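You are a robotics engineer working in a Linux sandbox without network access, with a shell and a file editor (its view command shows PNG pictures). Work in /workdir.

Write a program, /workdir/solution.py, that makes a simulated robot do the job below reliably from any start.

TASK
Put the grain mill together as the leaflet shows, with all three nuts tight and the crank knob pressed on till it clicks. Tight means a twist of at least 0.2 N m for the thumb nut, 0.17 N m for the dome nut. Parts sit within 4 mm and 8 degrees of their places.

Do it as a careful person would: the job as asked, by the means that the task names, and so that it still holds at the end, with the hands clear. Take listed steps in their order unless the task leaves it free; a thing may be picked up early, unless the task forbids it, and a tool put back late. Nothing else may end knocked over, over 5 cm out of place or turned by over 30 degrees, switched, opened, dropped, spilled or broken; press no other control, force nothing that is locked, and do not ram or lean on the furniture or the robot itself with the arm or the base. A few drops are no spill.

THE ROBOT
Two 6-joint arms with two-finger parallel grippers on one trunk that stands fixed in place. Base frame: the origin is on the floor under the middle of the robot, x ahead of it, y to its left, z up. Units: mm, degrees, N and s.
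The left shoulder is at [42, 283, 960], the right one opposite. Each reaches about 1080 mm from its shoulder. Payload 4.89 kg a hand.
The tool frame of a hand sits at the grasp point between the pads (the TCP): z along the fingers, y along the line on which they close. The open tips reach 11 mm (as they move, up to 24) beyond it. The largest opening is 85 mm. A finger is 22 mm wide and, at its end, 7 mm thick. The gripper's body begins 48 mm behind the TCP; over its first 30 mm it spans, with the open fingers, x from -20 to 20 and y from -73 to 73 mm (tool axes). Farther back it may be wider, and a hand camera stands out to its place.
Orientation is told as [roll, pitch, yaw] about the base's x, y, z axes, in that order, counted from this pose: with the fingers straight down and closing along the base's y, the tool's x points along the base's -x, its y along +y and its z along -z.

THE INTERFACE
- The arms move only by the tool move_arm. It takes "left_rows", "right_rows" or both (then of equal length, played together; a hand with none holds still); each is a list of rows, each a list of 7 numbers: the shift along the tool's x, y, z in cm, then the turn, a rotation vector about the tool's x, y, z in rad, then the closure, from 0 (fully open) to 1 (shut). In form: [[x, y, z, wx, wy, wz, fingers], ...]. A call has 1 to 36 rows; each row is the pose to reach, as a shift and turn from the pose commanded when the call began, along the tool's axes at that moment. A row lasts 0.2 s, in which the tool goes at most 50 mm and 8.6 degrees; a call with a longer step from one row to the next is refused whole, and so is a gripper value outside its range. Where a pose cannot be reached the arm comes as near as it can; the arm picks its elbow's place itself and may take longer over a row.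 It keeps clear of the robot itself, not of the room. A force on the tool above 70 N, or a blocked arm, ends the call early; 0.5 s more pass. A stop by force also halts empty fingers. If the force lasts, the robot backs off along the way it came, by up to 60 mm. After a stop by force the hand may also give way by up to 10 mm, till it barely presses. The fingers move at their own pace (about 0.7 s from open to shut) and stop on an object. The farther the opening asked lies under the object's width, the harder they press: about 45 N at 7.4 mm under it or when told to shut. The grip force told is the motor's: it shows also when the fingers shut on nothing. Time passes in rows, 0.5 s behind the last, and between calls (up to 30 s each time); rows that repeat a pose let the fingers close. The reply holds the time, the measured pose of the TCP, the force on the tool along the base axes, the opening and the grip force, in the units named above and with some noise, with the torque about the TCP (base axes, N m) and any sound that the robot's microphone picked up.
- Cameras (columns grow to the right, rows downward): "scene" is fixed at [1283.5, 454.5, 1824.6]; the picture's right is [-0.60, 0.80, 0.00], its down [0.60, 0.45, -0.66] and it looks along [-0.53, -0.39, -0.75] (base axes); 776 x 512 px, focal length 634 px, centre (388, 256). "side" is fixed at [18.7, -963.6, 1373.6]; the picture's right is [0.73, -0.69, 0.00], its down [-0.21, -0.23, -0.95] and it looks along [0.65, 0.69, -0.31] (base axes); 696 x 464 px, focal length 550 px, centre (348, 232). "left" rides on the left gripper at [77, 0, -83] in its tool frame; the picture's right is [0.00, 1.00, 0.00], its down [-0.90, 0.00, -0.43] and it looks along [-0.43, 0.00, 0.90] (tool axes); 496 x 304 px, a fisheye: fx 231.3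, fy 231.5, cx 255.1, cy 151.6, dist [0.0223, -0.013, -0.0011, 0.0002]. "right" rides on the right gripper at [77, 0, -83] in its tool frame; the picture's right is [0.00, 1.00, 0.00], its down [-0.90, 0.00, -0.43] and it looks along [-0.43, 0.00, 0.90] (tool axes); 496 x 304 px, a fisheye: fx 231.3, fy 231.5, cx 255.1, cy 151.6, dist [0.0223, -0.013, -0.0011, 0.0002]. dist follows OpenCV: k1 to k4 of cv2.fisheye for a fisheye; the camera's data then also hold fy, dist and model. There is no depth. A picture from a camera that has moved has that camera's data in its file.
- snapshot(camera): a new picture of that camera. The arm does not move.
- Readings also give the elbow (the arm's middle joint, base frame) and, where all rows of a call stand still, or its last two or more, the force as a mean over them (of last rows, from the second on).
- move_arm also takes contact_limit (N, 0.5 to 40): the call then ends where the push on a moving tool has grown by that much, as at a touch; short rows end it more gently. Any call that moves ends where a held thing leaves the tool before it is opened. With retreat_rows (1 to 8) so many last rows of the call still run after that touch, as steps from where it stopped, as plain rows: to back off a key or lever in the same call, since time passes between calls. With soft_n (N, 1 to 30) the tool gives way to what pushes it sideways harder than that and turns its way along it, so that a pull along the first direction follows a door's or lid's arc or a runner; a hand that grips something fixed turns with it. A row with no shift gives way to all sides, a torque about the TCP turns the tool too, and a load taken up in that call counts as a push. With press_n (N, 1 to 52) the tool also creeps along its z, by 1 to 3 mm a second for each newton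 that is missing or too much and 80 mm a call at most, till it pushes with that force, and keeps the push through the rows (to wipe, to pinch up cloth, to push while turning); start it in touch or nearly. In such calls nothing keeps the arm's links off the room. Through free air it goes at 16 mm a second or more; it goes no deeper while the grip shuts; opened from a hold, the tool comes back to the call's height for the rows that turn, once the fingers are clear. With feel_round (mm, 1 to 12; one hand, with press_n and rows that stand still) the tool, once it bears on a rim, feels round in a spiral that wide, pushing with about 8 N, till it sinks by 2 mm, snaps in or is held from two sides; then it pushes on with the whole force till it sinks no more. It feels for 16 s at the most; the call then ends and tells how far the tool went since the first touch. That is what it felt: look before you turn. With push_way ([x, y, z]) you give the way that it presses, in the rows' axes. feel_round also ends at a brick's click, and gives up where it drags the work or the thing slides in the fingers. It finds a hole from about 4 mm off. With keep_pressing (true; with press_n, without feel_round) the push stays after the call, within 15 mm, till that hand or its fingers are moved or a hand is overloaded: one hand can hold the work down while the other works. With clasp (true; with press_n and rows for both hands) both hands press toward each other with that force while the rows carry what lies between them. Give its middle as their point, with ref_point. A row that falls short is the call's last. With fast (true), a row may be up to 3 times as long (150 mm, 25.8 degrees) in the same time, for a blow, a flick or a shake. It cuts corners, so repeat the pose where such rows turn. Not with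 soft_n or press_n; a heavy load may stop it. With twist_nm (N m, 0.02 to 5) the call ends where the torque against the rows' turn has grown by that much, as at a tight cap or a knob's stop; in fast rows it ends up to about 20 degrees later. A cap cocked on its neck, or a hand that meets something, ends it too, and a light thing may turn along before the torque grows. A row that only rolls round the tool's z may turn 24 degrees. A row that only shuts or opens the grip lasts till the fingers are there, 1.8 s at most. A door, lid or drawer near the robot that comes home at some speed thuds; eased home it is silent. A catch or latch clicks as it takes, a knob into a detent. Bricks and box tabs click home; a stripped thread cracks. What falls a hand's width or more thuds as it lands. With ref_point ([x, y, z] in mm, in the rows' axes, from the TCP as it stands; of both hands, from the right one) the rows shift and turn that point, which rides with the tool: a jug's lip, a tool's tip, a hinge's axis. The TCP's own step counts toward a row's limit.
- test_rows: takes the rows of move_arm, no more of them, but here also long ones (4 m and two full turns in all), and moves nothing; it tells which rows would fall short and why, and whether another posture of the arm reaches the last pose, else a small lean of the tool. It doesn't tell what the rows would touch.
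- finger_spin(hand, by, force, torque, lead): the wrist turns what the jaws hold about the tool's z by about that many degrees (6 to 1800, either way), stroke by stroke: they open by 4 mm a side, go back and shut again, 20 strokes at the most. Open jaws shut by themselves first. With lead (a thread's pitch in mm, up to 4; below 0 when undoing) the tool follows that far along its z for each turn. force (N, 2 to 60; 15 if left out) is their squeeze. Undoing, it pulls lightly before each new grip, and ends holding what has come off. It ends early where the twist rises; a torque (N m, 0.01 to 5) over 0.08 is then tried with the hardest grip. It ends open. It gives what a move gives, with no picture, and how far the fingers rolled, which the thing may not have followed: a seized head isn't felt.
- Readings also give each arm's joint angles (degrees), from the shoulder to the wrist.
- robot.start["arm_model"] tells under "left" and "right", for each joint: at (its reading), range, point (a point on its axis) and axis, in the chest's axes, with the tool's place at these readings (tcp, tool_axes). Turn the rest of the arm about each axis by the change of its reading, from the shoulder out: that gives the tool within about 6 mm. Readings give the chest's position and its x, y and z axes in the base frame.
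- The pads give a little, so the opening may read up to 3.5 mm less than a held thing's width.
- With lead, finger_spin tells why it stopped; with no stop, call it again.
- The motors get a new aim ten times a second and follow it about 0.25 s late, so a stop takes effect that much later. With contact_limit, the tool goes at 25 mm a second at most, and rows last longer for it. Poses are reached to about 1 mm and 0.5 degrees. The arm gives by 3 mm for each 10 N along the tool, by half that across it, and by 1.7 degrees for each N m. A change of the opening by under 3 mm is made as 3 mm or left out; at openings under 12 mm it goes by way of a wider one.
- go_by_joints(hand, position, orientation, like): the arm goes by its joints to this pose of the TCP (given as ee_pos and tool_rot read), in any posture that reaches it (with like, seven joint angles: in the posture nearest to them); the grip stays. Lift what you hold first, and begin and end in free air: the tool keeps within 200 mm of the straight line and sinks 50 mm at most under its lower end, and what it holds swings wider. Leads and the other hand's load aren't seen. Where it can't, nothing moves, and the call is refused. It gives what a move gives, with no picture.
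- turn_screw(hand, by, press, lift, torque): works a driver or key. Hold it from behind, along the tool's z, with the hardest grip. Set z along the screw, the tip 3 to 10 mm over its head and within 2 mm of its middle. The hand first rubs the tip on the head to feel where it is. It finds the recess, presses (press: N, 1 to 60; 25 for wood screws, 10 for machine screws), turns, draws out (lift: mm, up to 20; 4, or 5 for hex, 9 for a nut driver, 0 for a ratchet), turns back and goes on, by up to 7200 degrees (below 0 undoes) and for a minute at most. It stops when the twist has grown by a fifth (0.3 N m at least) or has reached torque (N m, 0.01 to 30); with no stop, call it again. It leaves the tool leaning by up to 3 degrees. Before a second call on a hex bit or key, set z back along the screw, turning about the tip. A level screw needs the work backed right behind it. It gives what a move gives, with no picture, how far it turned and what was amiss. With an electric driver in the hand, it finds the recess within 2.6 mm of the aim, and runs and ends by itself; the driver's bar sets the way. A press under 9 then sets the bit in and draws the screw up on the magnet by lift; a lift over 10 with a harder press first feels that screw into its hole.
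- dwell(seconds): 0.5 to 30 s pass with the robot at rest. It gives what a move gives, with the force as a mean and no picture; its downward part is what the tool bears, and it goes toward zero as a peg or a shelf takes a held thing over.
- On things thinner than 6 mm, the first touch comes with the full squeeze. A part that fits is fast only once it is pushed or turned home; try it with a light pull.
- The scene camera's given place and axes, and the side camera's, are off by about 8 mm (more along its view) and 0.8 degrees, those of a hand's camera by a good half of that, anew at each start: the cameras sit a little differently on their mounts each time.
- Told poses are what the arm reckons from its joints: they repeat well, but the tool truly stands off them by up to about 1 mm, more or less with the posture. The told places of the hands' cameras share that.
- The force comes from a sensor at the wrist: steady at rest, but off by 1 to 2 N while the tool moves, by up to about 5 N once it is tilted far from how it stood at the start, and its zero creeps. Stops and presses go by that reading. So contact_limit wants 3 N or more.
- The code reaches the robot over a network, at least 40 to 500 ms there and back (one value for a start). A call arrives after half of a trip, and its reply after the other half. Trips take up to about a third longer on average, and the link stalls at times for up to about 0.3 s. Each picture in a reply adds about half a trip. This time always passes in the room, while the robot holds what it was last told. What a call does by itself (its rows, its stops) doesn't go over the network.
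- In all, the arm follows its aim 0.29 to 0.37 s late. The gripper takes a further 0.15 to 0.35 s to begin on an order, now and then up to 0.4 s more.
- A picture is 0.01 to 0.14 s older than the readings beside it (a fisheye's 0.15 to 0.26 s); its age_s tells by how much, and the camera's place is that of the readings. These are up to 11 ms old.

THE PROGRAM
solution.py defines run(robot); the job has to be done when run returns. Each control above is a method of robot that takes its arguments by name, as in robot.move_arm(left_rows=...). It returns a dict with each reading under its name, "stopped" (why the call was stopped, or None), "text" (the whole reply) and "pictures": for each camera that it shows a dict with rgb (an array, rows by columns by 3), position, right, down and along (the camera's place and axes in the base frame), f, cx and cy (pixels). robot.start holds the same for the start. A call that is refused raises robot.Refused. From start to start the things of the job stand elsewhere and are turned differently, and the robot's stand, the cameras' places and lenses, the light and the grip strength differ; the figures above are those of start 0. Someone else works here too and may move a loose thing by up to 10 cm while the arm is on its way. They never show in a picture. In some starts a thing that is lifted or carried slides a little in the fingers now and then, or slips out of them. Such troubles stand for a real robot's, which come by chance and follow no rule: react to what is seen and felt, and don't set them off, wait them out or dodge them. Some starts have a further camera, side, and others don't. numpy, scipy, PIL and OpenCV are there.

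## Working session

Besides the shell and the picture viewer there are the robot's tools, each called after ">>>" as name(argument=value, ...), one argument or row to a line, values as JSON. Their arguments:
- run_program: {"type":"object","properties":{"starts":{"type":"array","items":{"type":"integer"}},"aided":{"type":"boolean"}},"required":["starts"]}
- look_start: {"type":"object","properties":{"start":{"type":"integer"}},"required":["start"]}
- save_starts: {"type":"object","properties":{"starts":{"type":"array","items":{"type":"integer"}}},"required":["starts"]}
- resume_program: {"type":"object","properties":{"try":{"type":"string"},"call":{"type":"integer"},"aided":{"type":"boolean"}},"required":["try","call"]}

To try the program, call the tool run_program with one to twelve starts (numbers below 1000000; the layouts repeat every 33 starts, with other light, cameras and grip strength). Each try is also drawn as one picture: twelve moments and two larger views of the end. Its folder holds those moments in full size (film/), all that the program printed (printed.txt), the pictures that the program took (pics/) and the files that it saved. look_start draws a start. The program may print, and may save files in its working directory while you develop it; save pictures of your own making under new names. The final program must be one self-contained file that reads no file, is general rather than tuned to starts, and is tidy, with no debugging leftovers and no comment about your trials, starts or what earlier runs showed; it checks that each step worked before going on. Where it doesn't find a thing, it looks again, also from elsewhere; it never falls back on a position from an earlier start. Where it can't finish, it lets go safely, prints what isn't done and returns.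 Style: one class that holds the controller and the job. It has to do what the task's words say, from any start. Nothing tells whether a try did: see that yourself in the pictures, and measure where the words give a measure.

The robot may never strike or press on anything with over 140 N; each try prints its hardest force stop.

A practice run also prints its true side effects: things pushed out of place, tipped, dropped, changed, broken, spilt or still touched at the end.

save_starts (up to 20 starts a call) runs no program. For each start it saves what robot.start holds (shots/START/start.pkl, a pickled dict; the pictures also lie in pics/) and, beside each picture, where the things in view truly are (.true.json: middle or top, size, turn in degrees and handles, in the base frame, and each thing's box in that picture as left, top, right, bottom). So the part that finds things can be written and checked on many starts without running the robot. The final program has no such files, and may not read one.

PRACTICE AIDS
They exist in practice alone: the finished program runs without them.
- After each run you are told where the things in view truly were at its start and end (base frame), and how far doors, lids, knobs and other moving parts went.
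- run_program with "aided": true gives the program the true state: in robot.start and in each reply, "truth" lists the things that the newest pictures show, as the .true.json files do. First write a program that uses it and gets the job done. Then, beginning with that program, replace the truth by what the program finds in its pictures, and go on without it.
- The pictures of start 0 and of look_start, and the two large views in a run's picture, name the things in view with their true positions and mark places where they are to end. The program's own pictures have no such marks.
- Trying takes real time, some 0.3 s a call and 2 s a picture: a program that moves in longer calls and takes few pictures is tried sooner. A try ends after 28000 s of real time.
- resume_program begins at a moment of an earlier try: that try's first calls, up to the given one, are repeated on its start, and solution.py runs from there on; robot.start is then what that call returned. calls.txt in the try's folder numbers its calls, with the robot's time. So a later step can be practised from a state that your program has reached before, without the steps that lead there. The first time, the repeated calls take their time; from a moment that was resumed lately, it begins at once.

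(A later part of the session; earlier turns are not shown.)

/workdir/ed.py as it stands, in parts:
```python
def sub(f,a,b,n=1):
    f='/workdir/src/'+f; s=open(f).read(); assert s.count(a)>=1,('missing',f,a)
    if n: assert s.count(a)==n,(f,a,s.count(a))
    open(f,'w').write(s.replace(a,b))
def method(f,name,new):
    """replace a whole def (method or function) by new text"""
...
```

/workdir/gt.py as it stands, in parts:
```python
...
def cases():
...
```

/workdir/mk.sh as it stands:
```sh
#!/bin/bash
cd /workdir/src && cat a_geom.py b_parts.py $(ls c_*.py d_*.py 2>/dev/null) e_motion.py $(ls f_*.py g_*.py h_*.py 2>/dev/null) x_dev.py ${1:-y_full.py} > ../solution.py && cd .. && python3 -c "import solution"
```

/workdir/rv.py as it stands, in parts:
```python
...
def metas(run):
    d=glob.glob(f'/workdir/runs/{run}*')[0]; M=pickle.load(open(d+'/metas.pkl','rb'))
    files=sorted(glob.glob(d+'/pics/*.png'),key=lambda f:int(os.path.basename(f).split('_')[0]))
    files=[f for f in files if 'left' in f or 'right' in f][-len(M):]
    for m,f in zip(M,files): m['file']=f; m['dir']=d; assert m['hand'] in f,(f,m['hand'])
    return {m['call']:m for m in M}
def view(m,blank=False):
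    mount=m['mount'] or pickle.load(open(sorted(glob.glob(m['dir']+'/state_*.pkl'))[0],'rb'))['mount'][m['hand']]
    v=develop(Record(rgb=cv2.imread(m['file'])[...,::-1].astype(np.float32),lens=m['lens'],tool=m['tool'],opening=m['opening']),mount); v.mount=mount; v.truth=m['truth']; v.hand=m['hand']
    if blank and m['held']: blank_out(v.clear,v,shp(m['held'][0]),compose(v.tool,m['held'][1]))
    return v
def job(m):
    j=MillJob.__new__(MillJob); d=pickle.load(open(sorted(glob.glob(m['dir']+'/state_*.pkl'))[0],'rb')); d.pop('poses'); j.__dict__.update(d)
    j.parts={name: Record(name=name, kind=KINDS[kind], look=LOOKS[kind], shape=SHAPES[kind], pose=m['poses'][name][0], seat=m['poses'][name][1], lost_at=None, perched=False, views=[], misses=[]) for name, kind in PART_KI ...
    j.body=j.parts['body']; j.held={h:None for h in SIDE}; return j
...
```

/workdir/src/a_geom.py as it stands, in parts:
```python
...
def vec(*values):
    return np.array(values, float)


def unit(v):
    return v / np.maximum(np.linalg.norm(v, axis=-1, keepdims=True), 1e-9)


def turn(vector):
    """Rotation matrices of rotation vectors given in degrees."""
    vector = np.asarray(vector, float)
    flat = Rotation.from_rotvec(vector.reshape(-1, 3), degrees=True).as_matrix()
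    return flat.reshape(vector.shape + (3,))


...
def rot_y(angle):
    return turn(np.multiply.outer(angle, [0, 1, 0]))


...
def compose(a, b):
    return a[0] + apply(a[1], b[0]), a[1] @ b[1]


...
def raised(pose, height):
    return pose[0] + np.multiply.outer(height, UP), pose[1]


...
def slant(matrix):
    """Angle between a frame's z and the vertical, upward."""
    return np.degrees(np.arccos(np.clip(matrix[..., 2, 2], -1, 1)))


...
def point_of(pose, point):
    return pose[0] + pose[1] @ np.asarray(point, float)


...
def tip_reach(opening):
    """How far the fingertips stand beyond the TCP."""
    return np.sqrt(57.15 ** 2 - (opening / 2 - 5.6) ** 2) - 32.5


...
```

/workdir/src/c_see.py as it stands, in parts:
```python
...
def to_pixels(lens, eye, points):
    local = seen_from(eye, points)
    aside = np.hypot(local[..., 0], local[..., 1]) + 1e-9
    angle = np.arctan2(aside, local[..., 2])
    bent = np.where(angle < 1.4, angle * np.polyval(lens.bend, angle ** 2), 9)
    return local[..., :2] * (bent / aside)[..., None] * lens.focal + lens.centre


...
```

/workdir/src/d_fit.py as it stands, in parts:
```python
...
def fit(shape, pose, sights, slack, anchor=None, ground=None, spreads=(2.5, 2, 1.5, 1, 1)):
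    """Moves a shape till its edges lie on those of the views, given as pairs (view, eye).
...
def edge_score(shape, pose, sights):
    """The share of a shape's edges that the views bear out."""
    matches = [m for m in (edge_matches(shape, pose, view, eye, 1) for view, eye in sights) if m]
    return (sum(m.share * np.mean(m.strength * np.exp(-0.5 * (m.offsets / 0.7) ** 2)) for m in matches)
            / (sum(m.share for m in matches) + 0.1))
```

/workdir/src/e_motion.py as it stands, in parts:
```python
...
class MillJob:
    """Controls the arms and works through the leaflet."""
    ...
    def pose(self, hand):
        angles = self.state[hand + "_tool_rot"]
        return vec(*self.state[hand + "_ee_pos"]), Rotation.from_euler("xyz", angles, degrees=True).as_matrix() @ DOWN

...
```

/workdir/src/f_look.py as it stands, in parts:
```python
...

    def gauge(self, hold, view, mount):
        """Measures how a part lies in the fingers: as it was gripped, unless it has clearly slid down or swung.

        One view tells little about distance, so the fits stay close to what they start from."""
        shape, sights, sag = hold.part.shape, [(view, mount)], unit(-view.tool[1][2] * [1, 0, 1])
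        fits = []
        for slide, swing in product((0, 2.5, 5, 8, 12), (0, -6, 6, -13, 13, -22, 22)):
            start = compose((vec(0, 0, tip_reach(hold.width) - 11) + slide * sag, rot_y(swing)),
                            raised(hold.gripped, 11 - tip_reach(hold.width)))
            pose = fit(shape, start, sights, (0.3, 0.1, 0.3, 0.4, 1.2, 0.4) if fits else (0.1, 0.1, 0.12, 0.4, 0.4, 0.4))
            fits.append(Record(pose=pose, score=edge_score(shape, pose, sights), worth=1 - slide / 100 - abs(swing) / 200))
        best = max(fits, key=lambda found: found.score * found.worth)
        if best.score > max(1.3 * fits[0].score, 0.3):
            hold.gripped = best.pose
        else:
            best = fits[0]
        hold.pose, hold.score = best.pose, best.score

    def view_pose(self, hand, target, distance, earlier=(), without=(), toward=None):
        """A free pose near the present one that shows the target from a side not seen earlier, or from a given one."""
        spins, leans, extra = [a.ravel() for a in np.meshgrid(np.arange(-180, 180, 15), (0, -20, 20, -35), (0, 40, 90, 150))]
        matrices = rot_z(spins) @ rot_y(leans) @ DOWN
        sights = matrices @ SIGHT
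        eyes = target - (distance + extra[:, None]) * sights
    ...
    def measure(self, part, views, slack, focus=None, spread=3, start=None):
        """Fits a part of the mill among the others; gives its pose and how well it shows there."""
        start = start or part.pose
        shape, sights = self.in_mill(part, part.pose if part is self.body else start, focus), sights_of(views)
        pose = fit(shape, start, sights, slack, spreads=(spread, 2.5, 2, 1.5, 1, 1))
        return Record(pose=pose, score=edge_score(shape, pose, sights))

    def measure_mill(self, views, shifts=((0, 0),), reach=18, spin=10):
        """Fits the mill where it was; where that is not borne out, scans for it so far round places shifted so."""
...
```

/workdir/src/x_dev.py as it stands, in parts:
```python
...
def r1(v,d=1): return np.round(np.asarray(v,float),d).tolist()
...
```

```bash
cd /workdir && cat src/d_fit.py src/d_search.py && cat gt.py && cat rv.py
```

```text
# ---------------------------------------------------------------- fitting shapes to views

PROBES = np.arange(-10, 11) / 2
FAINT = 0.35


def edge_matches(shape, pose, view, eye, spread):
    """For each edge point that shows: its place, its normal per pixel, the picture's edge's offset and strength."""
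    points, directions, shown = outline(shape, seen_from(pose, eye[0])[None])
    points, directions = carried(pose, points[shown]), directions[shown] @ pose[1].T
    whole = len(points)
    if whole:
        clear = sample(view.clear, to_pixels(view.lens, eye, points)[None], cv2.INTER_NEAREST)[0] > 0
        points, directions = points[clear], directions[clear]
    if len(points) < 4:
        return None
    rays = points - eye[0]
    pixel = np.linalg.norm(rays, axis=1, keepdims=True) / view.lens.focal[0]
    normals = unit(np.cross(rays, directions))
    probes = points[:, None] + (normals * pixel)[:, None] * PROBES[:, None] * max(spread / 2, 1)
    along = (unit(np.cross(normals, rays)) * pixel)[:, None]
    before, middle, after = (sample(view.shade, to_pixels(view.lens, eye, probes + k * along), cv2.INTER_CUBIC)
                             for k in (-1, 0, 1))
    colours = (before + middle + after) / 3
    slope = np.linalg.norm(colours[:, 2:] - colours[:, :-2], axis=-1)
    drift = np.linalg.norm(after - before, axis=-1)[:, 2:-2] / 2
    left, peak, right = slope[:, :-2], slope[:, 1:-1], slope[:, 2:]
    offsets = (PROBES[2:-2] + (right - left) / 4 / np.maximum(2 * peak - left - right, 1e-6)) * max(spread / 2, 1)
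    strength = np.where((peak >= left) & (peak > right), peak ** 2 / (peak ** 2 + 3 * drift ** 2 + FAINT ** 2), 0)
    best = (strength * peak ** 0.3 * np.exp(-0.5 * (offsets / spread) ** 2)).argmax(1)[:, None]
    offsets, strength = (np.take_along_axis(a, best, 1)[:, 0] for a in (offsets, strength))
    return Record(points=points, normals=normals / pixel, offsets=np.where(strength > 0, offsets, 0), strength=strength,
                  share=len(points) / whole)


def hover_height(shape, pose, ground):
    """How far a shape floats over the ground's blocks; below zero, how far it is sunk into them."""
    aside, above = block_offsets(ground, carried(pose, shape.cloud))
    return np.clip(0, above[aside < 1.5].min(), above[aside < -1.5].min())


def resting_offset(shape, matrix):
    """Where a shape's origin is, from a spot on the ground, when it rests on that spot turned so."""
    return np.append(-(matrix @ shape.centre)[:2], -(shape.cloud @ matrix[2]).min())


def fit(shape, pose, sights, slack, anchor=None, ground=None, spreads=(2.5, 2, 1.5, 1, 1)):
    """Moves a shape till its edges lie on those of the views, given as pairs (view, eye).

    Slack tells how far (3 shifts, 3 turns) the pose may stray from the anchor, or from resting on the ground."""
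    anchor = anchor or pose
    centre, matrix = pose[0] + pose[1] @ shape.centre, pose[1]
    home = anchor[0] + anchor[1] @ shape.centre
    stiffness = np.diag(1 / vec(*slack) ** 2)
    for spread in spreads:
        matches = [edge_matches(shape, (centre - matrix @ shape.centre, matrix), view, eye, spread) for view, eye in sights]
        matches = [match for match in matches if match]
        if not matches:
            break
        rows = np.vstack([np.hstack([m.normals, np.radians(np.cross(m.points - centre, m.normals))]) for m in matches])
        offsets = np.concatenate([m.offsets for m in matches])
        trust = np.concatenate([m.strength * min(1, 50 / len(m.points)) for m in matches]) / 0.4 ** 2
        if ground is not None:
            home[2] = centre[2] - hover_height(shape, (centre - matrix @ shape.centre, matrix), ground)
        pull = stiffness @ np.append(home - centre, turn_of(anchor[1] @ matrix.T))
        step = np.zeros(6)
        for width in (spread, spread / 1.5, spread / 2):
            weighted = rows.T * trust / (1 + ((offsets - rows @ step) / width) ** 2)
            step = np.linalg.solve(weighted @ rows + stiffness, weighted @ offsets + pull)
        centre, matrix = centre + step[:3], turn(step[3:]) @ matrix
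    return centre - matrix @ shape.centre, matrix


def edge_score(shape, pose, sights):
    """The share of a shape's edges that the views bear out."""
    matches = [m for m in (edge_matches(shape, pose, view, eye, 1) for view, eye in sights) if m]
    return (sum(m.share * np.mean(m.strength * np.exp(-0.5 * (m.offsets / 0.7) ** 2)) for m in matches)
            / (sum(m.share for m in matches) + 0.1))


# ---------------------------------------------------------------- searching

PAINTS = {
    "wood": [(240, 213, 168), (217, 182, 126), (190, 143, 90), (140, 95, 55)],
    "grey stone": [(186, 180, 175), (150, 145, 140)],
    "pale stone": [(236, 223, 205), (220, 202, 178)],
    "steel": [(232, 230, 227), (185, 181, 176), (145, 140, 133)],
    "red": [(208, 143, 133), (191, 103, 97), (172, 62, 56), (120, 38, 33)],
    "brass": [(253, 253, 210), (248, 235, 115), (247, 239, 188), (222, 199, 110), (185, 148, 62), (138, 100, 35), (100, 70, 20)],
    "copper": [(241, 216, 175), (221, 175, 119), (193, 129, 80), (150, 85, 48), (98, 46, 19)],
    "black": [(85, 83, 85), (60, 59, 60), (40, 39, 39), (20, 19, 19)],
    "white": [(238, 238, 236), (215, 212, 207), (180, 177, 172)],
    "green": [(110, 150, 105), (84, 131, 87), (55, 95, 55)],
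    "felt": [(135, 135, 138), (105, 105, 108), (80, 80, 82)],
    "granite": [(120, 100, 85), (88, 74, 63), (55, 47, 42), (40, 31, 25)],
}


def paint_tables():
    """For each paint, how surely each of 32 x 32 x 32 colours is that paint rather than the ground."""
    def tone(rgb):
        red, green, blue = np.moveaxis(np.log(np.asarray(rgb) + 8.0), -1, 0)
        return np.stack([(red + green + blue) / 0.66, (red - green) / 0.065, (green - blue) / 0.09], -1)

    cube = tone(np.moveaxis(np.mgrid[4:256:8, 4:256:8, 4:256:8], 0, -1).reshape(-1, 1, 3))
    likely = {paint: ((1 + ((cube - tone(colours)) ** 2).sum(-1) / 6) ** -4).max(1) for paint, colours in PAINTS.items()}
    return {paint: (own / (own + 0.04 + likely["granite"] + likely["felt"] * (paint != "felt"))).astype(np.float32)
            for paint, own in likely.items()}


PAINT_TABLES = paint_tables()


def develop(view, mount, balls=None):
    """Adds the camera's true place and the maps that searching and fitting need to a view."""
    view.eye = compose(view.tool, mount)
    view.clear = clear_of(view, mount, gripper_balls(view.opening) if balls is None else balls)
    view.vacant, view.maps = view.clear.copy(), {}
    view.shade = np.sqrt(view.rgb + 10)
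    view.colours = ((blur(view.rgb, 0.6) // 8) @ [1024, 32, 1]).astype(np.int16)
    dy, dx = np.gradient(blur(view.shade, 0.6), axis=(0, 1))
    energy = (dx * dx + dy * dy).sum(-1) + 0.5 ** 2
    view.grain = np.dstack([(dy * dy - dx * dx).sum(-1), -2 * (dx * dy).sum(-1)]) / energy[..., None]
    return view


def paint_map(view, paint):
    if paint not in view.maps:
        view.maps[paint] = PAINT_TABLES[paint][view.colours] * view.vacant
    return view.maps[paint]


def soft_grain(view, sigma):
    if sigma not in view.maps:
        view.maps[sigma] = blur(view.grain * view.vacant[..., None], sigma) * max(sigma / 1.2, 1)
    return view.maps[sigma]


def lit_skin(shape, matrices, eyes):
    """Which skin points face upward and show, for each turn and eye (in the shape's frame)."""
    points = np.broadcast_to(shape.skin[:, 0] + 0.3 * shape.skin[:, 1], (len(eyes), len(shape.skin), 3))
    return (matrices[:, 2] @ shape.skin[:, 1].T > 0.4) & ~hidden(shape, points, eyes)


def paint_score(shape, pose, sights):
    """How well the shape's upper faces have their paints in the views."""
    total = count = 0
    for view, eye in sights:
        lit = lit_skin(shape, pose[1][None], seen_from(pose, eye[0])[None])[0]
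        for paint in set(shape.paints[lit]):
            pixels = to_pixels(view.lens, eye, carried(pose, shape.skin[lit & (shape.paints == paint), 0]))[None]
            clear = sample(view.clear, pixels, cv2.INTER_NEAREST) > 0
            total += PAINT_TABLES[paint][sample(view.colours, pixels, cv2.INTER_NEAREST)[clear]].sum()
            count += clear.sum()
    return total / (count + 1)


def match_score(shape, pose, sights):
    return edge_score(shape, pose, sights) * (0.3 + 0.7 * paint_score(shape, pose, sights))


def best_sights(views, spot, size, blocks, count=4):
    """The nearest views in which the spot's surroundings show."""
    ring = spot + np.vstack([circle(size / 2, 0, 8), [0, 0, 0]])
    rated = []
    for view in views:
        shown = sample(view.clear, to_pixels(view.lens, view.eye, ring)[None], cv2.INTER_NEAREST).mean()
        distance = np.linalg.norm(view.eye[0] - spot)
        line = spot + np.outer(np.arange(size / 2 + 15, distance, 5), unit(view.eye[0] - spot))
        covered = len(line) and (gaps(blocks, line, 0) < 0).sum() > 2
        if shown > 0.4 and not covered and view.eye[0][2] - spot[2] > 0.45 * distance:
            rated.append((distance / shown, len(rated), view))
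    return [(view, view.eye) for _, _, view in sorted(rated)[:count]]


def blank_out(mask, view, shape, pose):
    """Clears what a thing covers from a mask of the view."""
    for piece in shape.pieces:
        pixels = to_pixels(view.lens, view.eye, carried(pose, piece.rim))
        pixels = pixels[np.linalg.norm(pixels - view.lens.centre, axis=1) < 400].astype(np.int32)
        if len(pixels) > 2:
            hull = cv2.convexHull(pixels)
            cv2.fillConvexPoly(mask, hull, 0)
            cv2.polylines(mask, [hull], True, 0, 4)


def account_for(views, shape, pose):
    """Takes a thing that has been found out of what is left to search in the views."""
    for view in views:
        view.maps = {}
        blank_out(view.vacant, view, shape, pose)


def floors_near(look, spot, scene, reach):
    """What a thing may stand on round a spot: its usual floors, then the tops of the mill."""
    aside = block_offsets(scene.ground, spot)[0]
    return [look.floors] + [[top] for top in sorted(set(scene.ground[aside < reach / 2, -1].round())) if top > COUNTER + 60]


def scan(shape, spot, matrices, floors, sights, reach):
    """The best place round the spot for each turn of the shape as it rests on one of the floors, best first."""
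    step = np.clip(shape.size / 20, 2, 6)
    offsets = step * np.arange(-(reach // step), reach // step + 1)
    shifts = np.stack(np.meshgrid(offsets, offsets, vec(*floors) - floors[0]), -1).reshape(-1, 3).astype(np.float32)
    origins = spot - matrices @ shape.centre
    origins[:, 2] = floors[0] - (matrices[:, 2] @ shape.cloud.T).min(1)
    edges, paints = np.zeros((2, len(matrices), len(shifts)))

    def spread_out(view, eye, points, chosen):
        turns, picks = np.nonzero(chosen & (np.cumsum(chosen, 1) % (chosen.sum(1, keepdims=True) // 50 + 1) == 0))
        places = origins[turns] + apply(matrices[turns], points[turns, picks])
        pixels = to_pixels(view.lens, eye, places)
        slopes = np.stack([to_pixels(view.lens, eye, places + axis) - pixels for axis in np.eye(3)], 1)
        share = turns == np.arange(len(matrices))[:, None]
        table = pixels[:, None].astype(np.float32) + shifts @ slopes.astype(np.float32)
        return turns, picks, slopes, table, (share / (share.sum(1, keepdims=True) + 3)).astype(np.float32)

    for view, eye in sights:
        eyes = apply(np.swapaxes(matrices, 1, 2), eye[0] - origins)
        points, directions, shown = outline(shape, eyes)
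        turns, picks, slopes, table, share = spread_out(view, eye, points, shown)
        du, dv = unit(np.einsum("ni,nij->nj", apply(matrices[turns], directions[turns, picks]), slopes)).T
        sigma = 0.45 * step * view.lens.focal[0] / np.linalg.norm(eye[0] - spot)
        grain = sample(soft_grain(view, round(2 * sigma + 0.5) / 2), table)
        edges += (share * (du * du - dv * dv)) @ grain[..., 0] + (share * 2 * du * dv) @ grain[..., 1]
        points = np.broadcast_to(shape.skin[:, 0], (len(eyes), len(shape.skin), 3))
        turns, picks, slopes, table, share = spread_out(view, eye, points, lit_skin(shape, matrices, eyes))
        for paint in set(shape.paints[picks]):
            own = shape.paints[picks] == paint
            paints += share[:, own] @ sample(paint_map(view, paint), table[own], cv2.INTER_NEAREST)
    scores = edges / len(sights) * (0.3 + 0.7 * paints / len(sights))
    return [(scores[k].max(), (origins[k] + shifts[scores[k].argmax()], matrices[k])) for k in np.argsort(-scores.max(1))]


def leanings(*sets):
    """Turns of a round part: for each tilt, so many directions."""
    return turn(np.vstack([circle(tilt, 0, count) for tilt, count in sets]))


def sweep(look, zone, views, scene, count):
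    """The likeliest places of a thing in a zone (low and high corner), from a rough scan of its tiles."""
    reach = np.clip(look.shape.size, 26, 45)
    axes = [spaced(vec(low), vec(high), 1.9 * reach)[:, 0] for low, high in zip(*zone)]
    hits, spots = [], []
    for x, y in np.stack(np.meshgrid(*axes), -1).reshape(-1, 2):
        floors = [np.mean(floors) for floors in floors_near(look, vec(x, y, 0), scene, reach)]
        spot = vec(x, y, max(floors) + look.shape.centre[2])
        sights = best_sights(views, spot, 1.5 * reach, scene.screens, 3)
        if sights:
            hits += scan(look.shape, spot, look.few_turns, floors, sights, reach)[:3]
    for _, pose in sorted(hits, key=lambda hit: -hit[0]):
        spot = pose[0] + pose[1] @ look.shape.centre
        if all(np.linalg.norm((spot - other)[:2]) > look.reach for other in spots):
            spots.append(spot)
    return spots[:count]


def refit(look, pose, sights, scene, spread=2.0, upright=None):
    """Fits a thing that rests on the ground and scores it; it stands upright more likely, and never tilts just a little."""
    shape = look.shape
    upright = slant(pose[1]) < 1 if upright is None else upright
    if upright or not look.tips:
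        matrix = rot_z(yaw_of(pose[1]))
        upright, pose = True, (pose[0] + (pose[1] - matrix) @ shape.centre, matrix)
    pose = fit(shape, pose, sights, LEVEL if upright else LOOSE, ground=scene.ground if look.rests else None,
               spreads=(spread, 2.5, 2, 1.5, 1, 1))
    afloat = hover_height(shape, pose, scene.ground) if look.rests else 0
    likely = 1 if upright else 0.92 if slant(pose[1]) > 300 / shape.size else 0.75
    score = match_score(shape, pose, sights) * likely * (0.5 + 0.5 / (1 + (afloat / 4) ** 2))
    return Record(score=score, pose=pose, centre=pose[0] + pose[1] @ shape.centre, sights=sights)


def search(look, spots, views, scene, reach=None):
    """Fits of a thing round the spots, best first."""
    shape, rough = look.shape, []
    for spot in spots:
        sights = best_sights(views, spot, min(shape.size, 120), scene.screens, look.sights)
        if sights:
            floors = np.concatenate(floors_near(look, spot, scene, look.reach))
            found = scan(shape, spot, look.turns, floors, sights[:look.sights - 1], reach or look.reach)
            upright = [hit for hit in found[4:] if slant(hit[1][1]) < 1][:1]
            rough += [(score * (1 - 0.1 * rank), pose, sights) for rank, (score, pose) in enumerate(upright + found[:4])]
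    fits = [refit(look, pose, sights, scene, np.clip(shape.size / 35, 2, 5))
            for _, pose, sights in sorted(rough, key=lambda entry: -entry[0])[:15]]
    fits.sort(key=lambda found: -found.score)
    fits += [refit(look, found.pose, found.sights, scene, 2.5, upright) for found in fits[:3] for upright in (False, True)
             if not upright or 1 < slant(found.pose[1]) < 25]
    return sorted(fits, key=lambda found: -found.score)


def assign(candidates):
    """Gives each named thing one of its fits, no two at one place, so that the scores add up best."""
    places = []
    for found in sorted((found for fits in candidates.values() for found in fits), key=lambda found: -found.score):
        near = [k for k, place in enumerate(places) if np.linalg.norm((place - found.centre)[:2]) < 16]
        found.place = near[0] if near else len(places)
        places += [] if near else [found.centre]
    names = list(candidates)
    best = {(name, found.place): found for name in names for found in candidates[name][::-1]}
    gains = np.array([[max(best[name, k].score - 0.15, 0) ** 1.5 if (name, k) in best else 0 for k in range(len(places) + 1)]
                      for name in names])
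    return {names[i]: best[names[i], k] for i, k in zip(*linear_sum_assignment(-gains)) if gains[i, k] > 0}


def new_look(name, turns, few_turns, floors=(COUNTER, MAT), reach=None, rests=True):
    """How to search for a thing: the turns to try closely and roughly, and what it may stand on."""
    shape = SHAPES[name]
    return Record(shape=shape, least=LEAST_SCORES.get(name, 0.25), turns=turns, few_turns=few_turns, floors=floors, rests=rests, tips=slant(turns).max() > 1,
                  reach=reach or max(shape.size / 5, 8), sights=6 if shape.size > 200 else 4)


def yaws(step, end=360, start=0):
    return rot_z(np.arange(start, end, step))


LEAST_SCORES = {"spring": 0.17, "thumb nut": 0.19, "spindle": 0.15, "dome nut": 0.21}
FIRM = (0.5, 0.5, 0.03, 0.05, 0.05, 0.05)
LEVEL = (10, 10, 0.5, 0.3, 0.3, 10)
LOOSE = (8, 8, 1, 20, 20, 30)
TUMBLED = leanings((0, 1), (15, 6), (28, 10), (45, 12), (68, 12), (90, 24), (112, 12), (180, 1))
FEW_TUMBLED = leanings((0, 1), (30, 5), (90, 8))
TIPPED = leanings((0, 1), (12, 8), (24, 12))
FEW_TIPPED = leanings((0, 1), (15, 4))
LOOKS = {
    "body": new_look("body", yaws(6), yaws(10, 90), [COUNTER]),
    "tray": new_look("tray", np.vstack([yaws(6), yaws(12) @ rot_y(2)]), yaws(10, 180)),
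    "bridge": new_look("bridge", np.vstack([yaws(6, 180), yaws(12) @ rot_y(5)]), yaws(10, 180), (COUNTER, MAT, MAT + 10)),
    "crank": new_look("crank", np.vstack([yaws(8) @ tip for tip in turn([(0, 0, 0), (0, 9, 0), (0, -9, 0), (23, 0, 0), (-23, 0, 0)])]),
                      yaws(12, 180), (COUNTER, MAT, MAT + 10)),
    "spindle": new_look("spindle", yaws(360), yaws(360), [MAT], 20, rests=False),
    "knob": new_look("knob", TUMBLED, leanings((0, 1), (85, 12))),
    **{name: new_look(name, TIPPED, FEW_TIPPED) for name in ("bed stone", "runner stone", "casing", "hopper")},
    **{name: new_look(name, TUMBLED, FEW_TUMBLED)
       for name in ("spring", "feed cone", "thumb nut", "bushing", "collar", "dome nut")},
    **{name: new_look(name, yaws(3, 19, -18), yaws(5, 11, -10), [COUNTER], 40, rests=False) for name in FIXTURES},
}
LOOKALIKES = [("spring", "collar", "dome nut"), ("bed stone", "runner stone"), ("thumb nut", "bushing")]
BIG_PARTS = ("tray", "hopper", "casing", "runner stone", "bed stone")
LONG_PARTS = ("bridge", "crank", "knob")
SMALL_PARTS = ("spring", "feed cone", "first thumb nut", "second thumb nut", "bushing", "collar", "dome nut")


def sights_of(views):
    return [(view, view.eye) for view in views]


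def darkness(view, pose):
    """How bright the body's face is where its opening would be, against the band above; None if it does not show."""
    x, z = np.meshgrid(np.arange(-40.0, 41, 4), np.r_[38:51:3, 58:71:3])
    pixels = to_pixels(view.lens, view.eye, carried(pose, np.stack([x, np.full_like(x, -75), z], -1)))
    if sample(view.clear, pixels, cv2.INTER_NEAREST).mean() < 0.95:
        return None
    grey = sample(view.rgb, pixels).mean((1, 2))
    return grey[:5].mean() / grey[5:].mean()
from rv import *
import time
def cases():
    for run in ['027_start20','027_start25','027_start5','027_start9','029_start12','029_start20','029_start29','029_start7','032']+sys.argv[1:]:
        M=metas(run); ref=None; n=0
        for k,m in M.items():
            if not m['held']: ref=None; continue
            name,pose=m['held']
            if ref is None: ref,n=pose,0
            n+=1
            ts=[t for nn,t in m['truth'].items() if PART_KINDS.get(nn)==PART_KINDS[name]]
            if not ts or n>2: continue
            c=point_of(compose(m['tool'],ref),shp(name).centre); t=min(ts,key=lambda t:np.linalg.norm(vec(*t['centre'])-c))
            yield run,k,m,name,ref,t
TIGHT=(0.1,0.1,0.12,0.4,0.4,0.4)
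def hyps(name,ref,v,width):
    shape,sights,sag=shp(name),[(v,v.mount)],unit(-v.tool[1][2]*[1,0,1]); out=[]
    for slide,swing in product((0,2,4,6,8.5,11,14),(0,-7,7,-14,14,-22,22)):
        start=compose((vec(0,0,tip_reach(width)-11)+slide*sag,rot_y(swing)),raised(ref,11-tip_reach(width)))
        pose=fit(shape,start,sights,TIGHT); out.append((edge_score(shape,pose,sights),slide,swing,pose))
    return out
if __name__=='__main__':
    R=[]
    for run,k,m,name,ref,t in cases():
        v=view(m); sag=unit(-v.tool[1][2]*[1,0,1]); row=[run,k,name,t]
        for s in (0,5):
            H=hyps(name,(ref[0]-s*sag,ref[1]),v,m['opening']); row.append([(a,b,c,point_of(compose(v.tool,p),shp(name).centre)-t['centre']) for a,b,c,p in H])
        R.append(row)
    pickle.dump(R,open('gt.pkl','wb'))
"""views of a run, with the job's state as it was"""
import pickle,glob,sys,os
from dv import *
import solution
sys.modules['<run_path>']=solution
def metas(run):
    d=glob.glob(f'/workdir/runs/{run}*')[0]; M=pickle.load(open(d+'/metas.pkl','rb'))
    files=sorted(glob.glob(d+'/pics/*.png'),key=lambda f:int(os.path.basename(f).split('_')[0]))
    files=[f for f in files if 'left' in f or 'right' in f][-len(M):]
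    for m,f in zip(M,files): m['file']=f; m['dir']=d; assert m['hand'] in f,(f,m['hand'])
    return {m['call']:m for m in M}
def view(m,blank=False):
    mount=m['mount'] or pickle.load(open(sorted(glob.glob(m['dir']+'/state_*.pkl'))[0],'rb'))['mount'][m['hand']]
    v=develop(Record(rgb=cv2.imread(m['file'])[...,::-1].astype(np.float32),lens=m['lens'],tool=m['tool'],opening=m['opening']),mount); v.mount=mount; v.truth=m['truth']; v.hand=m['hand']
    if blank and m['held']: blank_out(v.clear,v,shp(m['held'][0]),compose(v.tool,m['held'][1]))
    return v
def job(m):
    j=MillJob.__new__(MillJob); d=pickle.load(open(sorted(glob.glob(m['dir']+'/state_*.pkl'))[0],'rb')); d.pop('poses'); j.__dict__.update(d)
    j.parts={name: Record(name=name, kind=KINDS[kind], look=LOOKS[kind], shape=SHAPES[kind], pose=m['poses'][name][0], seat=m['poses'][name][1], lost_at=None, perched=False, views=[], misses=[]) for name, kind in PART_KINDS.items()}
    j.body=j.parts['body']; j.held={h:None for h in SIDE}; return j
def draw(v,items,scale=1):
    im=cv2.resize(np.ascontiguousarray(v.rgb[...,::-1].astype(np.uint8)),None,fx=scale,fy=scale,interpolation=cv2.INTER_CUBIC)
    for (shape,pose),col in zip(items,[(0,255,0),(255,0,255),(0,255,255)]*9):
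        p,d,s=outline(shape,seen_from(pose,v.eye[0])[None])
        for x,y in (to_pixels(v.lens,v.eye,carried(pose,p[s]))+.5)*scale: cv2.circle(im,(int(x),int(y)),1,col,-1)
    return im
```

```bash
cd /workdir && sed -n '/^def solid_of/,$p' src/c_shape.py | head -5; grep -n "hopper\|casing\|spindle\|dome nut\|\"tray\"" src/c_shape.py | cut -c1-220; cat ed.py; cat lg.py; ls runs | tail -12
```

```text
177:    "spindle": new_shape(4, turned("steel", (0, 0), (5, 0), (5, 163), (3.3, 163), (3.3, 177), (0, 177))),
179:    "casing": new_shape(5, tube("wood", 39.8, 50, 50)),
180:    "hopper": new_shape(5, turned("steel", (20, 0), (39, 0), (39, 7), (50, 7), (50, 11), (26, 11), (54, 40), (54.3, 57),
189:    "dome nut": new_shape(2, turned("steel", (3, 0), (11.8, 0), (11.8, 14), (10.5, 17.3), (7, 19.8), (3, 20.8), (0, 21), (0, 12),
193:    "tray": new_shape(7, slab("wood", (-55.5, -56.5, 0), (55.5, -47.5, 46)), slab("wood", (-48, -47.5, 0), (48, 76.8, 4)),
def sub(f,a,b,n=1):
    f='/workdir/src/'+f; s=open(f).read(); assert s.count(a)>=1,('missing',f,a)
    if n: assert s.count(a)==n,(f,a,s.count(a))
    open(f,'w').write(s.replace(a,b))
def method(f,name,new):
    """replace a whole def (method or function) by new text"""
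    import re
    f='/workdir/src/'+f; L=open(f).read().split('\n')
    i=[k for k,l in enumerate(L) if re.match(r'\s*def '+name+r'\(',l)]; assert len(i)==1,(name,i); i=i[0]
    ind=len(L[i])-len(L[i].lstrip()); j=i+1
    while j<len(L) and (not L[j].strip() or len(L[j])-len(L[j].lstrip())>ind): j+=1
    while not L[j-1].strip(): j-=1
    if L[i-1].strip().startswith('@'): i-=1
    L[i:j]=new.strip('\n').split('\n') if new.strip() else []
    if not new.strip() and not L[i-1].strip() and i<len(L) and not L[i].strip(): del L[i]
    open(f,'w').write('\n'.join(L))
import sys,glob,re
# usage: lg.py run_start from_call to_call [grep]
d=glob.glob(f'runs/{sys.argv[1]}*')[0]; a,b=int(sys.argv[2]),int(sys.argv[3]); pat=sys.argv[4] if len(sys.argv)>4 else '^(?!.*(meas body|saved|stock))'
for l in open(d+'/log.txt'):
    m=re.match(r'#(\d+)',l)
    if m and a<=int(m[1])<=b and re.search(pat,l):
        l=re.sub(r'\s+',' ',l).replace("'contact_limit': ",'c').replace(', ',',').replace('thumb nut','tn').replace('<run_path>.Trouble:','').replace('the right tool went since the first touch','went').replace('the left tool went since the first touch','went')
        print(l[:190])
027_start20
027_start25
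027_start5
027_start9
028_start5
029_start12
029_start20
029_start29
029_start7
030_start12
031_start12
032_start12
```

```bash
cd /workdir && export OMP_NUM_THREADS=1 && ./mk.sh && cat > lean.py <<'E'
from rv import *
for run in ['027_start20','027_start25','027_start5','027_start9','029_start12','029_start20','029_start29','029_start7']:
    M=metas(run)
    for piece,name in ((6,'spindle'),(7,'feed cone'),(8,'casing'),(9,'hopper')):
        ms=[m for m in M.values() if m['piece']==piece and m['poses'][name][1] is not None and not m['held']][-2:]
        if len(ms)<2: continue
        j=job(ms[-1]); vs=[view(m) for m in ms]; sp=j.parts['spindle']
        j.measure_mill(vs)
        f=j.measure(sp,vs,(2,2,0.03,0.05,0.05,0.05),(vec(0,0,177),45))
        t=ms[-1]['truth'].get('spindle')
        print(run,name,f'{f.score:.2f}',r1(f.pose[0]-sp.pose[0]),t and (t['tilt'],r1(vec(*t['centre'])-point_of(sp.pose,sp.shape.centre))))
E
python3 lean.py
```

```text
027_start25 spindle 0.47 [-0.3, 0.1, -0.0] (0, [0.6, 1.0, -0.5])
027_start25 feed cone 0.42 [0.0, -0.1, -0.0] (0, [-0.6, 0.8, -0.5])
027_start25 casing 0.48 [-0.2, 0.1, -0.0] (0, [0.5, 0.8, -0.5])
027_start25 hopper 0.52 [0.1, 0.1, -0.0] (0, [0.4, 0.9, -0.5])
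027_start5 spindle 0.49 [-0.3, 0.2, -0.0] (0, [0.8, 1.6, -0.5])
027_start5 feed cone 0.31 [-0.2, -1.2, 0.0] (1, [-0.8, -1.3, 0.5])
027_start5 casing 0.41 [-0.4, -1.5, 0.0] (1, [0.3, 0.8, 0.5])
027_start5 hopper 0.50 [-0.6, -1.8, -0.0] (1, [0.5, 0.1, 0.5])
027_start9 spindle 0.49 [0.2, 1.4, -0.0] (0, [-0.0, 0.5, -0.5])
027_start9 feed cone 0.47 [-0.5, -1.3, -0.0] (4, [-5.2, 0.6, -0.5])
029_start12 spindle 0.49 [-1.1, 0.8, 0.0] (0, [0.8, 0.9, -0.5])
029_start12 feed cone 0.49 [0.1, 0.4, 0.0] (0, [0.0, -0.1, -0.5])
029_start12 casing 0.46 [-0.5, 0.6, 0.0] (0, [1.0, 0.6, -0.5])
029_start12 hopper 0.39 [-1.4, 0.3, -0.0] (1, [-0.8, 2.0, 0.5])
029_start20 spindle 0.55 [0.1, 0.4, -0.0] (0, [-0.2, 0.1, -0.5])
029_start20 feed cone 0.42 [-0.1, 0.1, 0.0] (0, [-0.3, -0.0, -0.5])
029_start20 casing 0.27 [-0.8, 1.0, 0.0] (5, [5.1, 4.7, -0.5])
029_start20 hopper 0.22 [-3.2, 1.6, -0.0] (5, [4.5, 5.0, -0.5])
029_start7 spindle 0.53 [0.3, 0.7, -0.0] (0, [0.7, 0.3, -0.5])
029_start7 feed cone 0.35 [0.2, 0.7, -0.0] (0, [0.0, 0.5, -0.5])
029_start7 casing 0.44 [0.5, 0.2, -0.0] (0, [0.6, -0.0, -0.5])
029_start7 hopper 0.47 [0.7, 0.3, -0.0] (0, [0.7, 0.2, -0.5])
```

```bash
cd /workdir && export OMP_NUM_THREADS=1 && cat > e1.py <<'E'
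from ed import *
method('f_look.py','gauge','''
    def gauge(self, hold, view, mount):
        """Measures how a part lies in the fingers: as it was gripped, unless it has clearly slid, swung or drooped.

        One view tells little about distance, so the fits stay close to what they start from."""
        shape, sights, down = hold.part.shape, [(view, mount)], -view.tool[1][2]
        pads, sag = vec(0, 0, tip_reach(hold.width) - 11), unit(down * [1, 0, 1])
        overhang = point_of(hold.gripped, shape.centre)[1]
        by_wall, hinge = abs(overhang) > 20, unit(np.cross((0, overhang, 0), down) + 1e-9)
        changes = (product((0, 3, 6, 10), (0, -5, 5, -11, 11), (0, 2.5, 5, 7.5, 10)) if by_wall
                   else product((0, 2, 4, 6, 8.5, 11, 14), (0, -7, 7, -14, 14, -22, 22), (0,)))
        fits = []
        for slide, swing, droop in changes:
            start = compose((pads + slide * sag, turn(droop * hinge) @ rot_y(swing)), raised(hold.gripped, -pads[2]))
            pose = fit(shape, start, sights, SNUG)
            fits.append(Record(pose=pose, score=edge_score(shape, pose, sights), worth=1 - slide / 100 - abs(swing) / 200))
        best = max(fits, key=lambda found: found.score * found.worth)
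        if best.score > (max(1.25 * fits[0].score, 0.25) if by_wall else max(1.5 * fits[0].score, 0.35)):
            hold.gripped = best.pose
        else:
            best = fits[0]
        hold.pose, hold.score = best.pose, best.score
''')
sub('d_search.py','FIRM = (','SNUG = (0.1, 0.1, 0.12, 0.4, 0.4, 0.4)\nFIRM = (')
E
python3 e1.py && ./mk.sh && cat > gt2.py <<'E'
from gt import *
j=MillJob.__new__(MillJob)
for run,k,m,name,ref,t in cases():
    v=view(m); part=Record(shape=shp(name)); hold=Record(part=part,gripped=ref,pose=ref,width=m['opening'])
    t0=time.time(); j.gauge(hold,v,v.mount); dt=time.time()-t0
    e0=point_of(compose(v.tool,ref),part.shape.centre)-t['centre']; P=compose(v.tool,hold.pose); e1=point_of(P,part.shape.centre)-t['centre']
    if hold.gripped is not ref or name in('casing','hopper','tray') or np.linalg.norm(e0)>3.2:
        print(run,k,name,'SLID' if hold.gripped is not ref else '    ',r1(e0),r1(e1),f"{hold.score:.2f} tilt {slant(compose(v.tool,ref)[1]):.0f}>{slant(P[1]):.0f}/{t['tilt']} {dt:.1f}s")
E
python3 gt2.py
```

```text
027_start25 145 casing SLID [2.7, -2.1, 0.8] [1.8, -3.1, -1.2] 0.35 tilt 0>3/1 1.1s
027_start25 147 casing SLID [3.2, -2.0, 0.5] [2.3, -3.0, -1.5] 0.39 tilt 1>1/1 1.1s
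027_start25 166 hopper      [-0.8, 0.9, 0.1] [-0.8, 0.8, 0.1] 0.35 tilt 0>1/0 1.8s
027_start25 168 hopper      [-0.1, 0.5, -0.5] [-0.1, 0.5, -0.6] 0.37 tilt 1>1/1 1.8s
027_start5 168 casing SLID [0.3, -6.7, 3.1] [-0.9, -3.9, -1.8] 0.52 tilt 0>5/5 1.2s
027_start5 170 casing SLID [0.9, -6.3, 3.5] [-0.1, -3.5, -1.7] 0.53 tilt 6>0/0 1.1s
027_start5 188 hopper      [-1.1, -4.2, 0.4] [-1.1, -4.1, 0.3] 0.34 tilt 0>1/0 1.8s
027_start5 190 hopper      [-0.9, -3.4, 0.4] [-1.0, -3.3, 0.3] 0.35 tilt 1>1/0 1.9s
029_start12 172 casing SLID [3.4, -1.9, 3.5] [0.3, -1.7, -1.4] 0.40 tilt 0>5/4 1.1s
029_start12 174 casing SLID [3.9, -2.1, 3.9] [0.9, -1.7, -1.0] 0.38 tilt 2>3/2 1.2s
029_start12 193 hopper SLID [3.9, -0.1, 7.0] [-1.6, -1.2, 0.7] 0.44 tilt 0>7/7 1.7s
029_start12 195 hopper SLID [4.0, 0.2, 7.0] [-1.5, -0.9, 0.7] 0.43 tilt 0>8/7 1.7s
029_start20 168 casing      [0.1, 0.2, 0.7] [0.2, -0.0, 0.7] 0.56 tilt 0>1/1 1.2s
029_start20 170 casing      [0.4, 0.9, 0.6] [0.5, 0.6, 0.5] 0.55 tilt 1>0/0 1.1s
029_start20 188 hopper SLID [1.2, 1.0, 1.4] [0.5, -0.4, -0.8] 0.60 tilt 0>1/1 1.9s
029_start20 190 hopper SLID [1.0, 1.7, 2.2] [0.3, 0.3, -0.0] 0.58 tilt 1>1/1 1.8s
029_start7 168 casing SLID [1.9, 1.1, 5.8] [0.5, -1.1, -1.0] 0.48 tilt 0>4/4 1.1s
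029_start7 170 casing SLID [2.2, 0.9, 5.5] [1.6, 0.1, -2.1] 0.51 tilt 2>1/2 1.1s
029_start7 189 hopper      [0.0, -1.4, 0.0] [-0.1, -1.2, -0.2] 0.39 tilt 0>1/1 1.8s
029_start7 191 hopper      [0.5, -1.0, 0.3] [0.4, -0.9, 0.2] 0.36 tilt 1>0/0 1.8s
032 650 tray      [0.2, 1.4, 1.1] [0.2, 1.2, 1.4] 0.48 tilt 0>1/0 1.4s
```

```bash
cd /workdir && export OMP_NUM_THREADS=1 && grep -n "def upright" -A8 src/a_geom.py && grep -n "def tip_reach" -A6 src/a_geom.py && python3 lg.py 029_start7 395 480 | cut -c1-170
```

```text
163:def upright(hand, tips, opening, roll):
164-    """The tool pose that points straight down with the fingertips at a point and the wrist rolled so."""
165-    position = tips + tip_reach(opening) * UP
166-    return position, DOWN @ rot_z(roll - arm_posture(hand, (position, DOWN)).roll)
167-
168-
169-def strain(matrices):
170-    """How awkward it is to pick something up with the tool leaning so, or with one finger lower than the other."""
171-    return (slant(matrices @ DOWN) / 40) ** 2 + (matrices[..., 2, 1] / 0.14) ** 2
154:def tip_reach(opening):
155-    """How far the fingertips stand beyond the TCP."""
156-    return np.sqrt(57.15 ** 2 - (opening / 2 - 5.6) ** 2) - 32.5
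157-
158-
159-def closure_for(opening):
160-    return float(np.clip(1 - opening / FULL_OPENING, 0, 1))
#395 t1022 r {c8} [198.2,-1.6,40.7] F [0.3,0.2,0.6] Mz 0.02 op 35.6 0.0 q 6 
#399 t1029 gauge [0.3,0.2,0.2] [-0.2,0.2,0.1] 0.52 err [0.4,0.7,-0.1] tilt 0/0 yaw -43/-43 
#399 t1029 meas spindle focus 1 0.53 [-0.4,0.1,-0.0] [-0.0,-0.0,-0.0] err [-0.8,0.8,-0.5] tilt 0/0 yaw -43/-133 
#401 t1032 gauge [0.2,0.2,0.2] [-0.5,0.0,0.1] 0.50 err [0.5,0.6,0.1] tilt 0/1 yaw -43/-43 
#401 t1032 meas spindle focus 2 0.54 [-0.1,0.1,-0.0] [-0.0,-0.0,0.0] err [-0.8,0.8,-0.5] tilt 0/0 yaw -43/-133 
#402 t1036 r {c5} [-0.6,-0.6,234.5] F [0.9,0.1,-1.1] Mz 0.0 op 22.0 22.8 q 63 STOP 10 (right) 
#403 t1039 r {'press_n': 3.2} [-0.1,-0.0,215.7] F [0.6,-0.3,-0.6] Mz 0.03 op 22.0 22.2 q 63 
#404 t1041 r {c5} [-0.5,-0.4,212.5] F [0.8,-0.1,0.0] Mz 0.02 op 22.0 23.3 q 63 STOP 7 (right) 
#409 t1049 meas crank 2 0.64 [0.5,0.4,0.2] [2.5,0.4,-0.4] err [-0.3,0.1,-1.0] tilt 7/7 yaw -43/-43 
#409 t1049 == 17 mount_dome_nut cpu 132 
#413 t1058 confirm dome nut True 2 0.34 err [0.2,0.3,-0.5] tilt 0/0 yaw -3/-90 
#415 t1062 plan plan_step right -7.0 cost 1.0 play 14 tilt 15 drop 0 err [0.2,0.2,0.9] tilt 0/0 yaw -3/-90 
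#416 t1065 r {c8} [314.2,35.2,38.0] F [0.6,0.0,0.5] Mz 0.0 op 37.1 0.0 q 70 
#419 t1071 r {} [237.4,31.4,125.8] F [1.1,-0.7,0.5] Mz -0.01 op 0.0 17.7 q 70 STOP 5 (right hand): the held thing left the tool 
#419 t1071 !!!! CLEAR  the dome nut slipped out of the fingers 
#426 t1084 HUNT dome nut 0 err [66.4,6.4,-4.9] tilt 60/90 yaw 2/-55 
#430 t1097 confirm dome nut False 2 0.08 err [66.4,6.4,-4.9] tilt 60/90 yaw 2/-55 
#438 t1114 HUNT dome nut 1 err [1.6,-0.7,-0.8] tilt 0/90 yaw -0/-55 
#442 t1139 confirm dome nut True 2 0.25 err [1.4,1.2,-1.0] tilt 0/90 yaw -0/-55 
#444 t1145 plan plan_step right -4.7 cost 0.0 play 14 tilt 0 drop 0 err [1.3,1.2,-1.2] tilt 0/90 yaw -0/-55 
#445 t1148 r {c8} [273.7,97.1,35.7] F [0.8,-0.2,-0.1] Mz 0.03 op 38.2 0.0 q -6 
#446 t1150 !!!! CLEAR  the grip on the dome nut missed 
#452 t1164 confirm dome nut True 2 0.24 err [1.3,0.5,-1.8] tilt 0/90 yaw -3/-55 
#454 t1168 plan plan_step right -5.7 cost 1.0 play 14 tilt 15 drop 0 err [1.7,0.9,-1.2] tilt 0/90 yaw -3/-55 
#455 t1171 r {c8} [274.3,94.3,38.3] F [0.8,0.4,0.0] Mz -0.01 op 37.1 0.1 q 25 
#459 t1178 gauge SLID [-2.8,0.1,0.2] [0.1,-25.1,-0.0] 0.33 err [4.4,1.8,-1.1] tilt 25/90 yaw 2/-23 
#459 t1178 meas spindle focus 1 0.56 [0.7,-0.2,0.0] [0.0,0.0,-0.0] err [-1.2,-0.2,-0.5] tilt 0/1 yaw -43/-133 
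#461 t1181 gauge SLID [-0.7,-0.1,8.2] [-0.1,-2.6,-0.0] 0.43 err [2.8,2.2,-11.0] tilt 3/80 yaw 2/-30 
#461 t1181 meas spindle focus 2 0.57 [0.7,-0.3,0.0] [0.0,0.0,-0.0] err [-1.2,-0.2,-0.5] tilt 0/1 yaw -43/-133 
#463 t1187 r {c5} [0.6,0.3,223.0] F [0.2,0.1,-0.7] Mz 0.04 op 20.9 23.0 q 19 
#466 t1191 caught False [[651.3,-20.5,1177.2],[649.0,-24.0,1177.1],[650.2,-22.2,1176.9]] 
#467 t1195 r {'press_n': 2.6} [1.3,-0.6,219.5] F [-3.4,-0.3,3.5] Mz 0.03 op 20.9 22.7 q 19 
#470 t1199 caught True [[649.3,-21.4,1172.6],[648.7,-23.4,1172.5],[649.5,-22.6,1172.8]] 
#475 t1208 meas dome nut 2 0.26 [2.1,-0.1,-3.7] [-1.9,-6.8,0.0] err [19.1,-1.1,91.0] tilt 7/125 yaw 2/-56 
#479 t1216 meas dome nut 4 0.26 [0.3,-0.0,-2.0] [-0.3,-1.2,-0.0] err [18.6,-1.0,92.7] tilt 1/125 yaw 2/-56 
#479 t1216 meas dome nut 4 0.20 [-0.2,0.2,5.2] [-4.0,0.8,0.0] err [18.5,-0.2,99.9] tilt 4/125 yaw 2/-56 
#479 t1216 meas dome nut 4 0.23 [-0.2,-0.9,7.6] [-8.6,0.7,0.0] err [18.5,-0.4,102.3] tilt 9/125 yaw 2/-56 
#479 t1216 meas dome nut 4 0.22 [-0.3,0.0,13.0] [-1.3,-1.3,-0.0] err [18.0,-0.8,107.8] tilt 2/125 yaw 2/-56 
#479 t1216 meas dome nut 4 0.20 [-0.2,0.3,20.5] [5.0,-0.6,0.0] err [18.3,-1.6,115.2] tilt 5/125 yaw 2/-56 
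#479 t1216 !!!! CLEAR  the dome nut is not in its seat 
```

```bash
cd /workdir && export OMP_NUM_THREADS=1 && sed -n 150,203p src/c_shape.py | cut -c1-200; cat > ly.py <<'E'
from rv import *
M=metas('029_start7'); ims=[]
ks=[k for k in M if 420<=k<=454]
print(ks)
for k in ks[-8:]:
    m=M[k]; v=view(m); t=m['truth'].get('dome nut')
    if not t: continue
    p=to_pixels(v.lens,v.eye,vec(*t['centre'])[None])[0].astype(int)
    im=cv2.copyMakeBorder(v.rgb[...,::-1].astype(np.uint8),40,40,40,40,0)[p[1]:p[1]+80,p[0]:p[0]+80]
    ims.append(cv2.resize(im,None,fx=3,fy=3,interpolation=cv2.INTER_CUBIC))
cv2.imwrite('o_ly.png',np.vstack([np.hstack(ims[:4]),np.hstack((ims[4:]+ims)[:4])]))
E
python3 ly.py
```

```text
                              out[:, None] * spokes + np.outer(up, UP)], 2) @ piece.frame[1].T
            flank[:, :, 0] += piece.frame[0]
            edges.append(flank)
            real.append(abs(cosine) < 0.95)
    points, directions, outward = np.moveaxis(np.concatenate(edges, 1), 2, 0)
    shown = np.concatenate(real, 1) & (abs((unit(eyes[:, None] - points) * directions).sum(-1)) < 0.96)
    if shape.focus:
        shown &= np.linalg.norm(points - shape.focus[0], axis=-1) < shape.focus[1]
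    return points, directions, shown & ~hidden(shape, points + 0.3 * outward, eyes)


def tube(paint, inner, outer, height, **options):
    return turned(paint, (inner, 0), (outer, 0), (outer, height), (inner, height), **options)


def post(x):
    return tube("steel", 0, 4, 122, at=(x, 0, 75))


SHAPES = {
    "body": new_shape(8, slab("wood", (-75, -75, 54), (75, 75, 75)), slab("wood", (-75, -75, 0), (75, 75, 10)),
                      slab("wood", (-75, -75, 10), (-50, 75, 54)), slab("wood", (50, -75, 10), (75, 75, 54)),
                      slab("wood", (-50, 55, 10), (50, 75, 54)), post(-POST), post(POST),
                      marks=[edge_ring(4.5, 75, (0, 1), 3)]),
    "bed stone": new_shape(4, tube("grey stone", 12.7, 35, 19.8)),
    "spring": new_shape(2, tube("steel", 9, 11.6, 20, lines=[(11.6, z) for z in np.arange(2.3, 18, 2.2)])),
    "runner stone": new_shape(4, tube("pale stone", 0, 35.1, 22), marks=[edge_square(5.25, 22, 2), edge_ring(12, 22, (0, 1), 4)]),
    "spindle": new_shape(4, turned("steel", (0, 0), (5, 0), (5, 163), (3.3, 163), (3.3, 177), (0, 177))),
    "feed cone": new_shape(2, turned("black", (5, 0), (14.8, 0), (14.8, 7), (9.1, 21.8), (5, 21.8))),
    "casing": new_shape(5, tube("wood", 39.8, 50, 50)),
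    "hopper": new_shape(5, turned("steel", (20, 0), (39, 0), (39, 7), (50, 7), (50, 11), (26, 11), (54, 40), (54.3, 57),
                                  (51.5, 57), (52, 42), (19.7, 8))),
    "bridge": new_shape(4, slab("red", (-75, -12.9, 0), (75, 12.9, 10), 12.9),
                        marks=[edge_ring(r, 10, (0, 1), 2.5, (x, 0)) for x, r in ((-POST, 4.2), (0, 8), (POST, 4.2))]),
    "thumb nut": new_shape(2, turned("brass", (4, 0), (7, 0), (7, 4.3), (12.7, 4.3), (12.7, 14.7), (4, 14.7))),
    "bushing": new_shape(2, turned("copper", (5.3, 0), (7.7, 0), (7.7, 9), (11.8, 9), (11.8, 18.7), (5.3, 18.7))),
    "collar": new_shape(2, tube("white", 5, 10.1, 19.7)),
    "crank": new_shape(4, slab("red", (-11, -11, 0), (101, 11, 8), 11), tube("steel", 0, 4, 22, at=(PIN, 0, 8)),
                       marks=[edge_square(3.5, 8, 2)]),
    "dome nut": new_shape(2, turned("steel", (3, 0), (11.8, 0), (11.8, 14), (10.5, 17.3), (7, 19.8), (3, 20.8), (0, 21), (0, 12),
                                    lines=[(11.8, 13.2)])),
    "knob": new_shape(2.5, turned("wood", (4, 0), (10.5, 0), (10.5, 24), (14, 28), (15, 34), (14.5, 40), (11, 47), (0, 47),
                                  (0, 22), (4, 22))),
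    "tray": new_shape(7, slab("wood", (-55.5, -56.5, 0), (55.5, -47.5, 46)), slab("wood", (-48, -47.5, 0), (48, 76.8, 4)),
                      slab("wood", (-48, -47.5, 4), (-43, 76.8, 40)), slab("wood", (43, -47.5, 4), (48, 76.8, 40)),
                      slab("wood", (-43, 71.2, 4), (43, 76.8, 40)), slab("wood", (-43, -47.5, 4), (43, -42, 40)),
                      tube("brass", 0, 8, 20, at=(0, -56.5, 23), tip=(90, 0, 0))),
    "small board": new_shape(12, slab("felt", (-100, -115, 0), (100, 115, 8), 12)),
    "long board": new_shape(14, slab("felt", (-100, -230, 0), (100, 230, 8), 12), slab("wood", (45, -70, 8), (75, -40, 38))),
    "scale": new_shape(10, slab("black", (0, -82, 3), (215, 82, 18), 15), slab("white", (10, -30, 18), (35, 30, 18.5)),
                       centre=(30, 0, 18)),
    "sponge": new_shape(6, slab("brass", (-47, -32, 0), (47, 32, 24), 8), slab("green", (-47, -32, 24), (47, 32, 32), 8)),
    "leaflet": new_shape(14, slab("white", (3, -428, 2), (314, 0, 3), lean=-57), centre=(15, -20, 30)),
}
[422, 424, 426, 428, 430, 432, 434, 436, 438, 440, 442, 444, 450, 452, 454]
```

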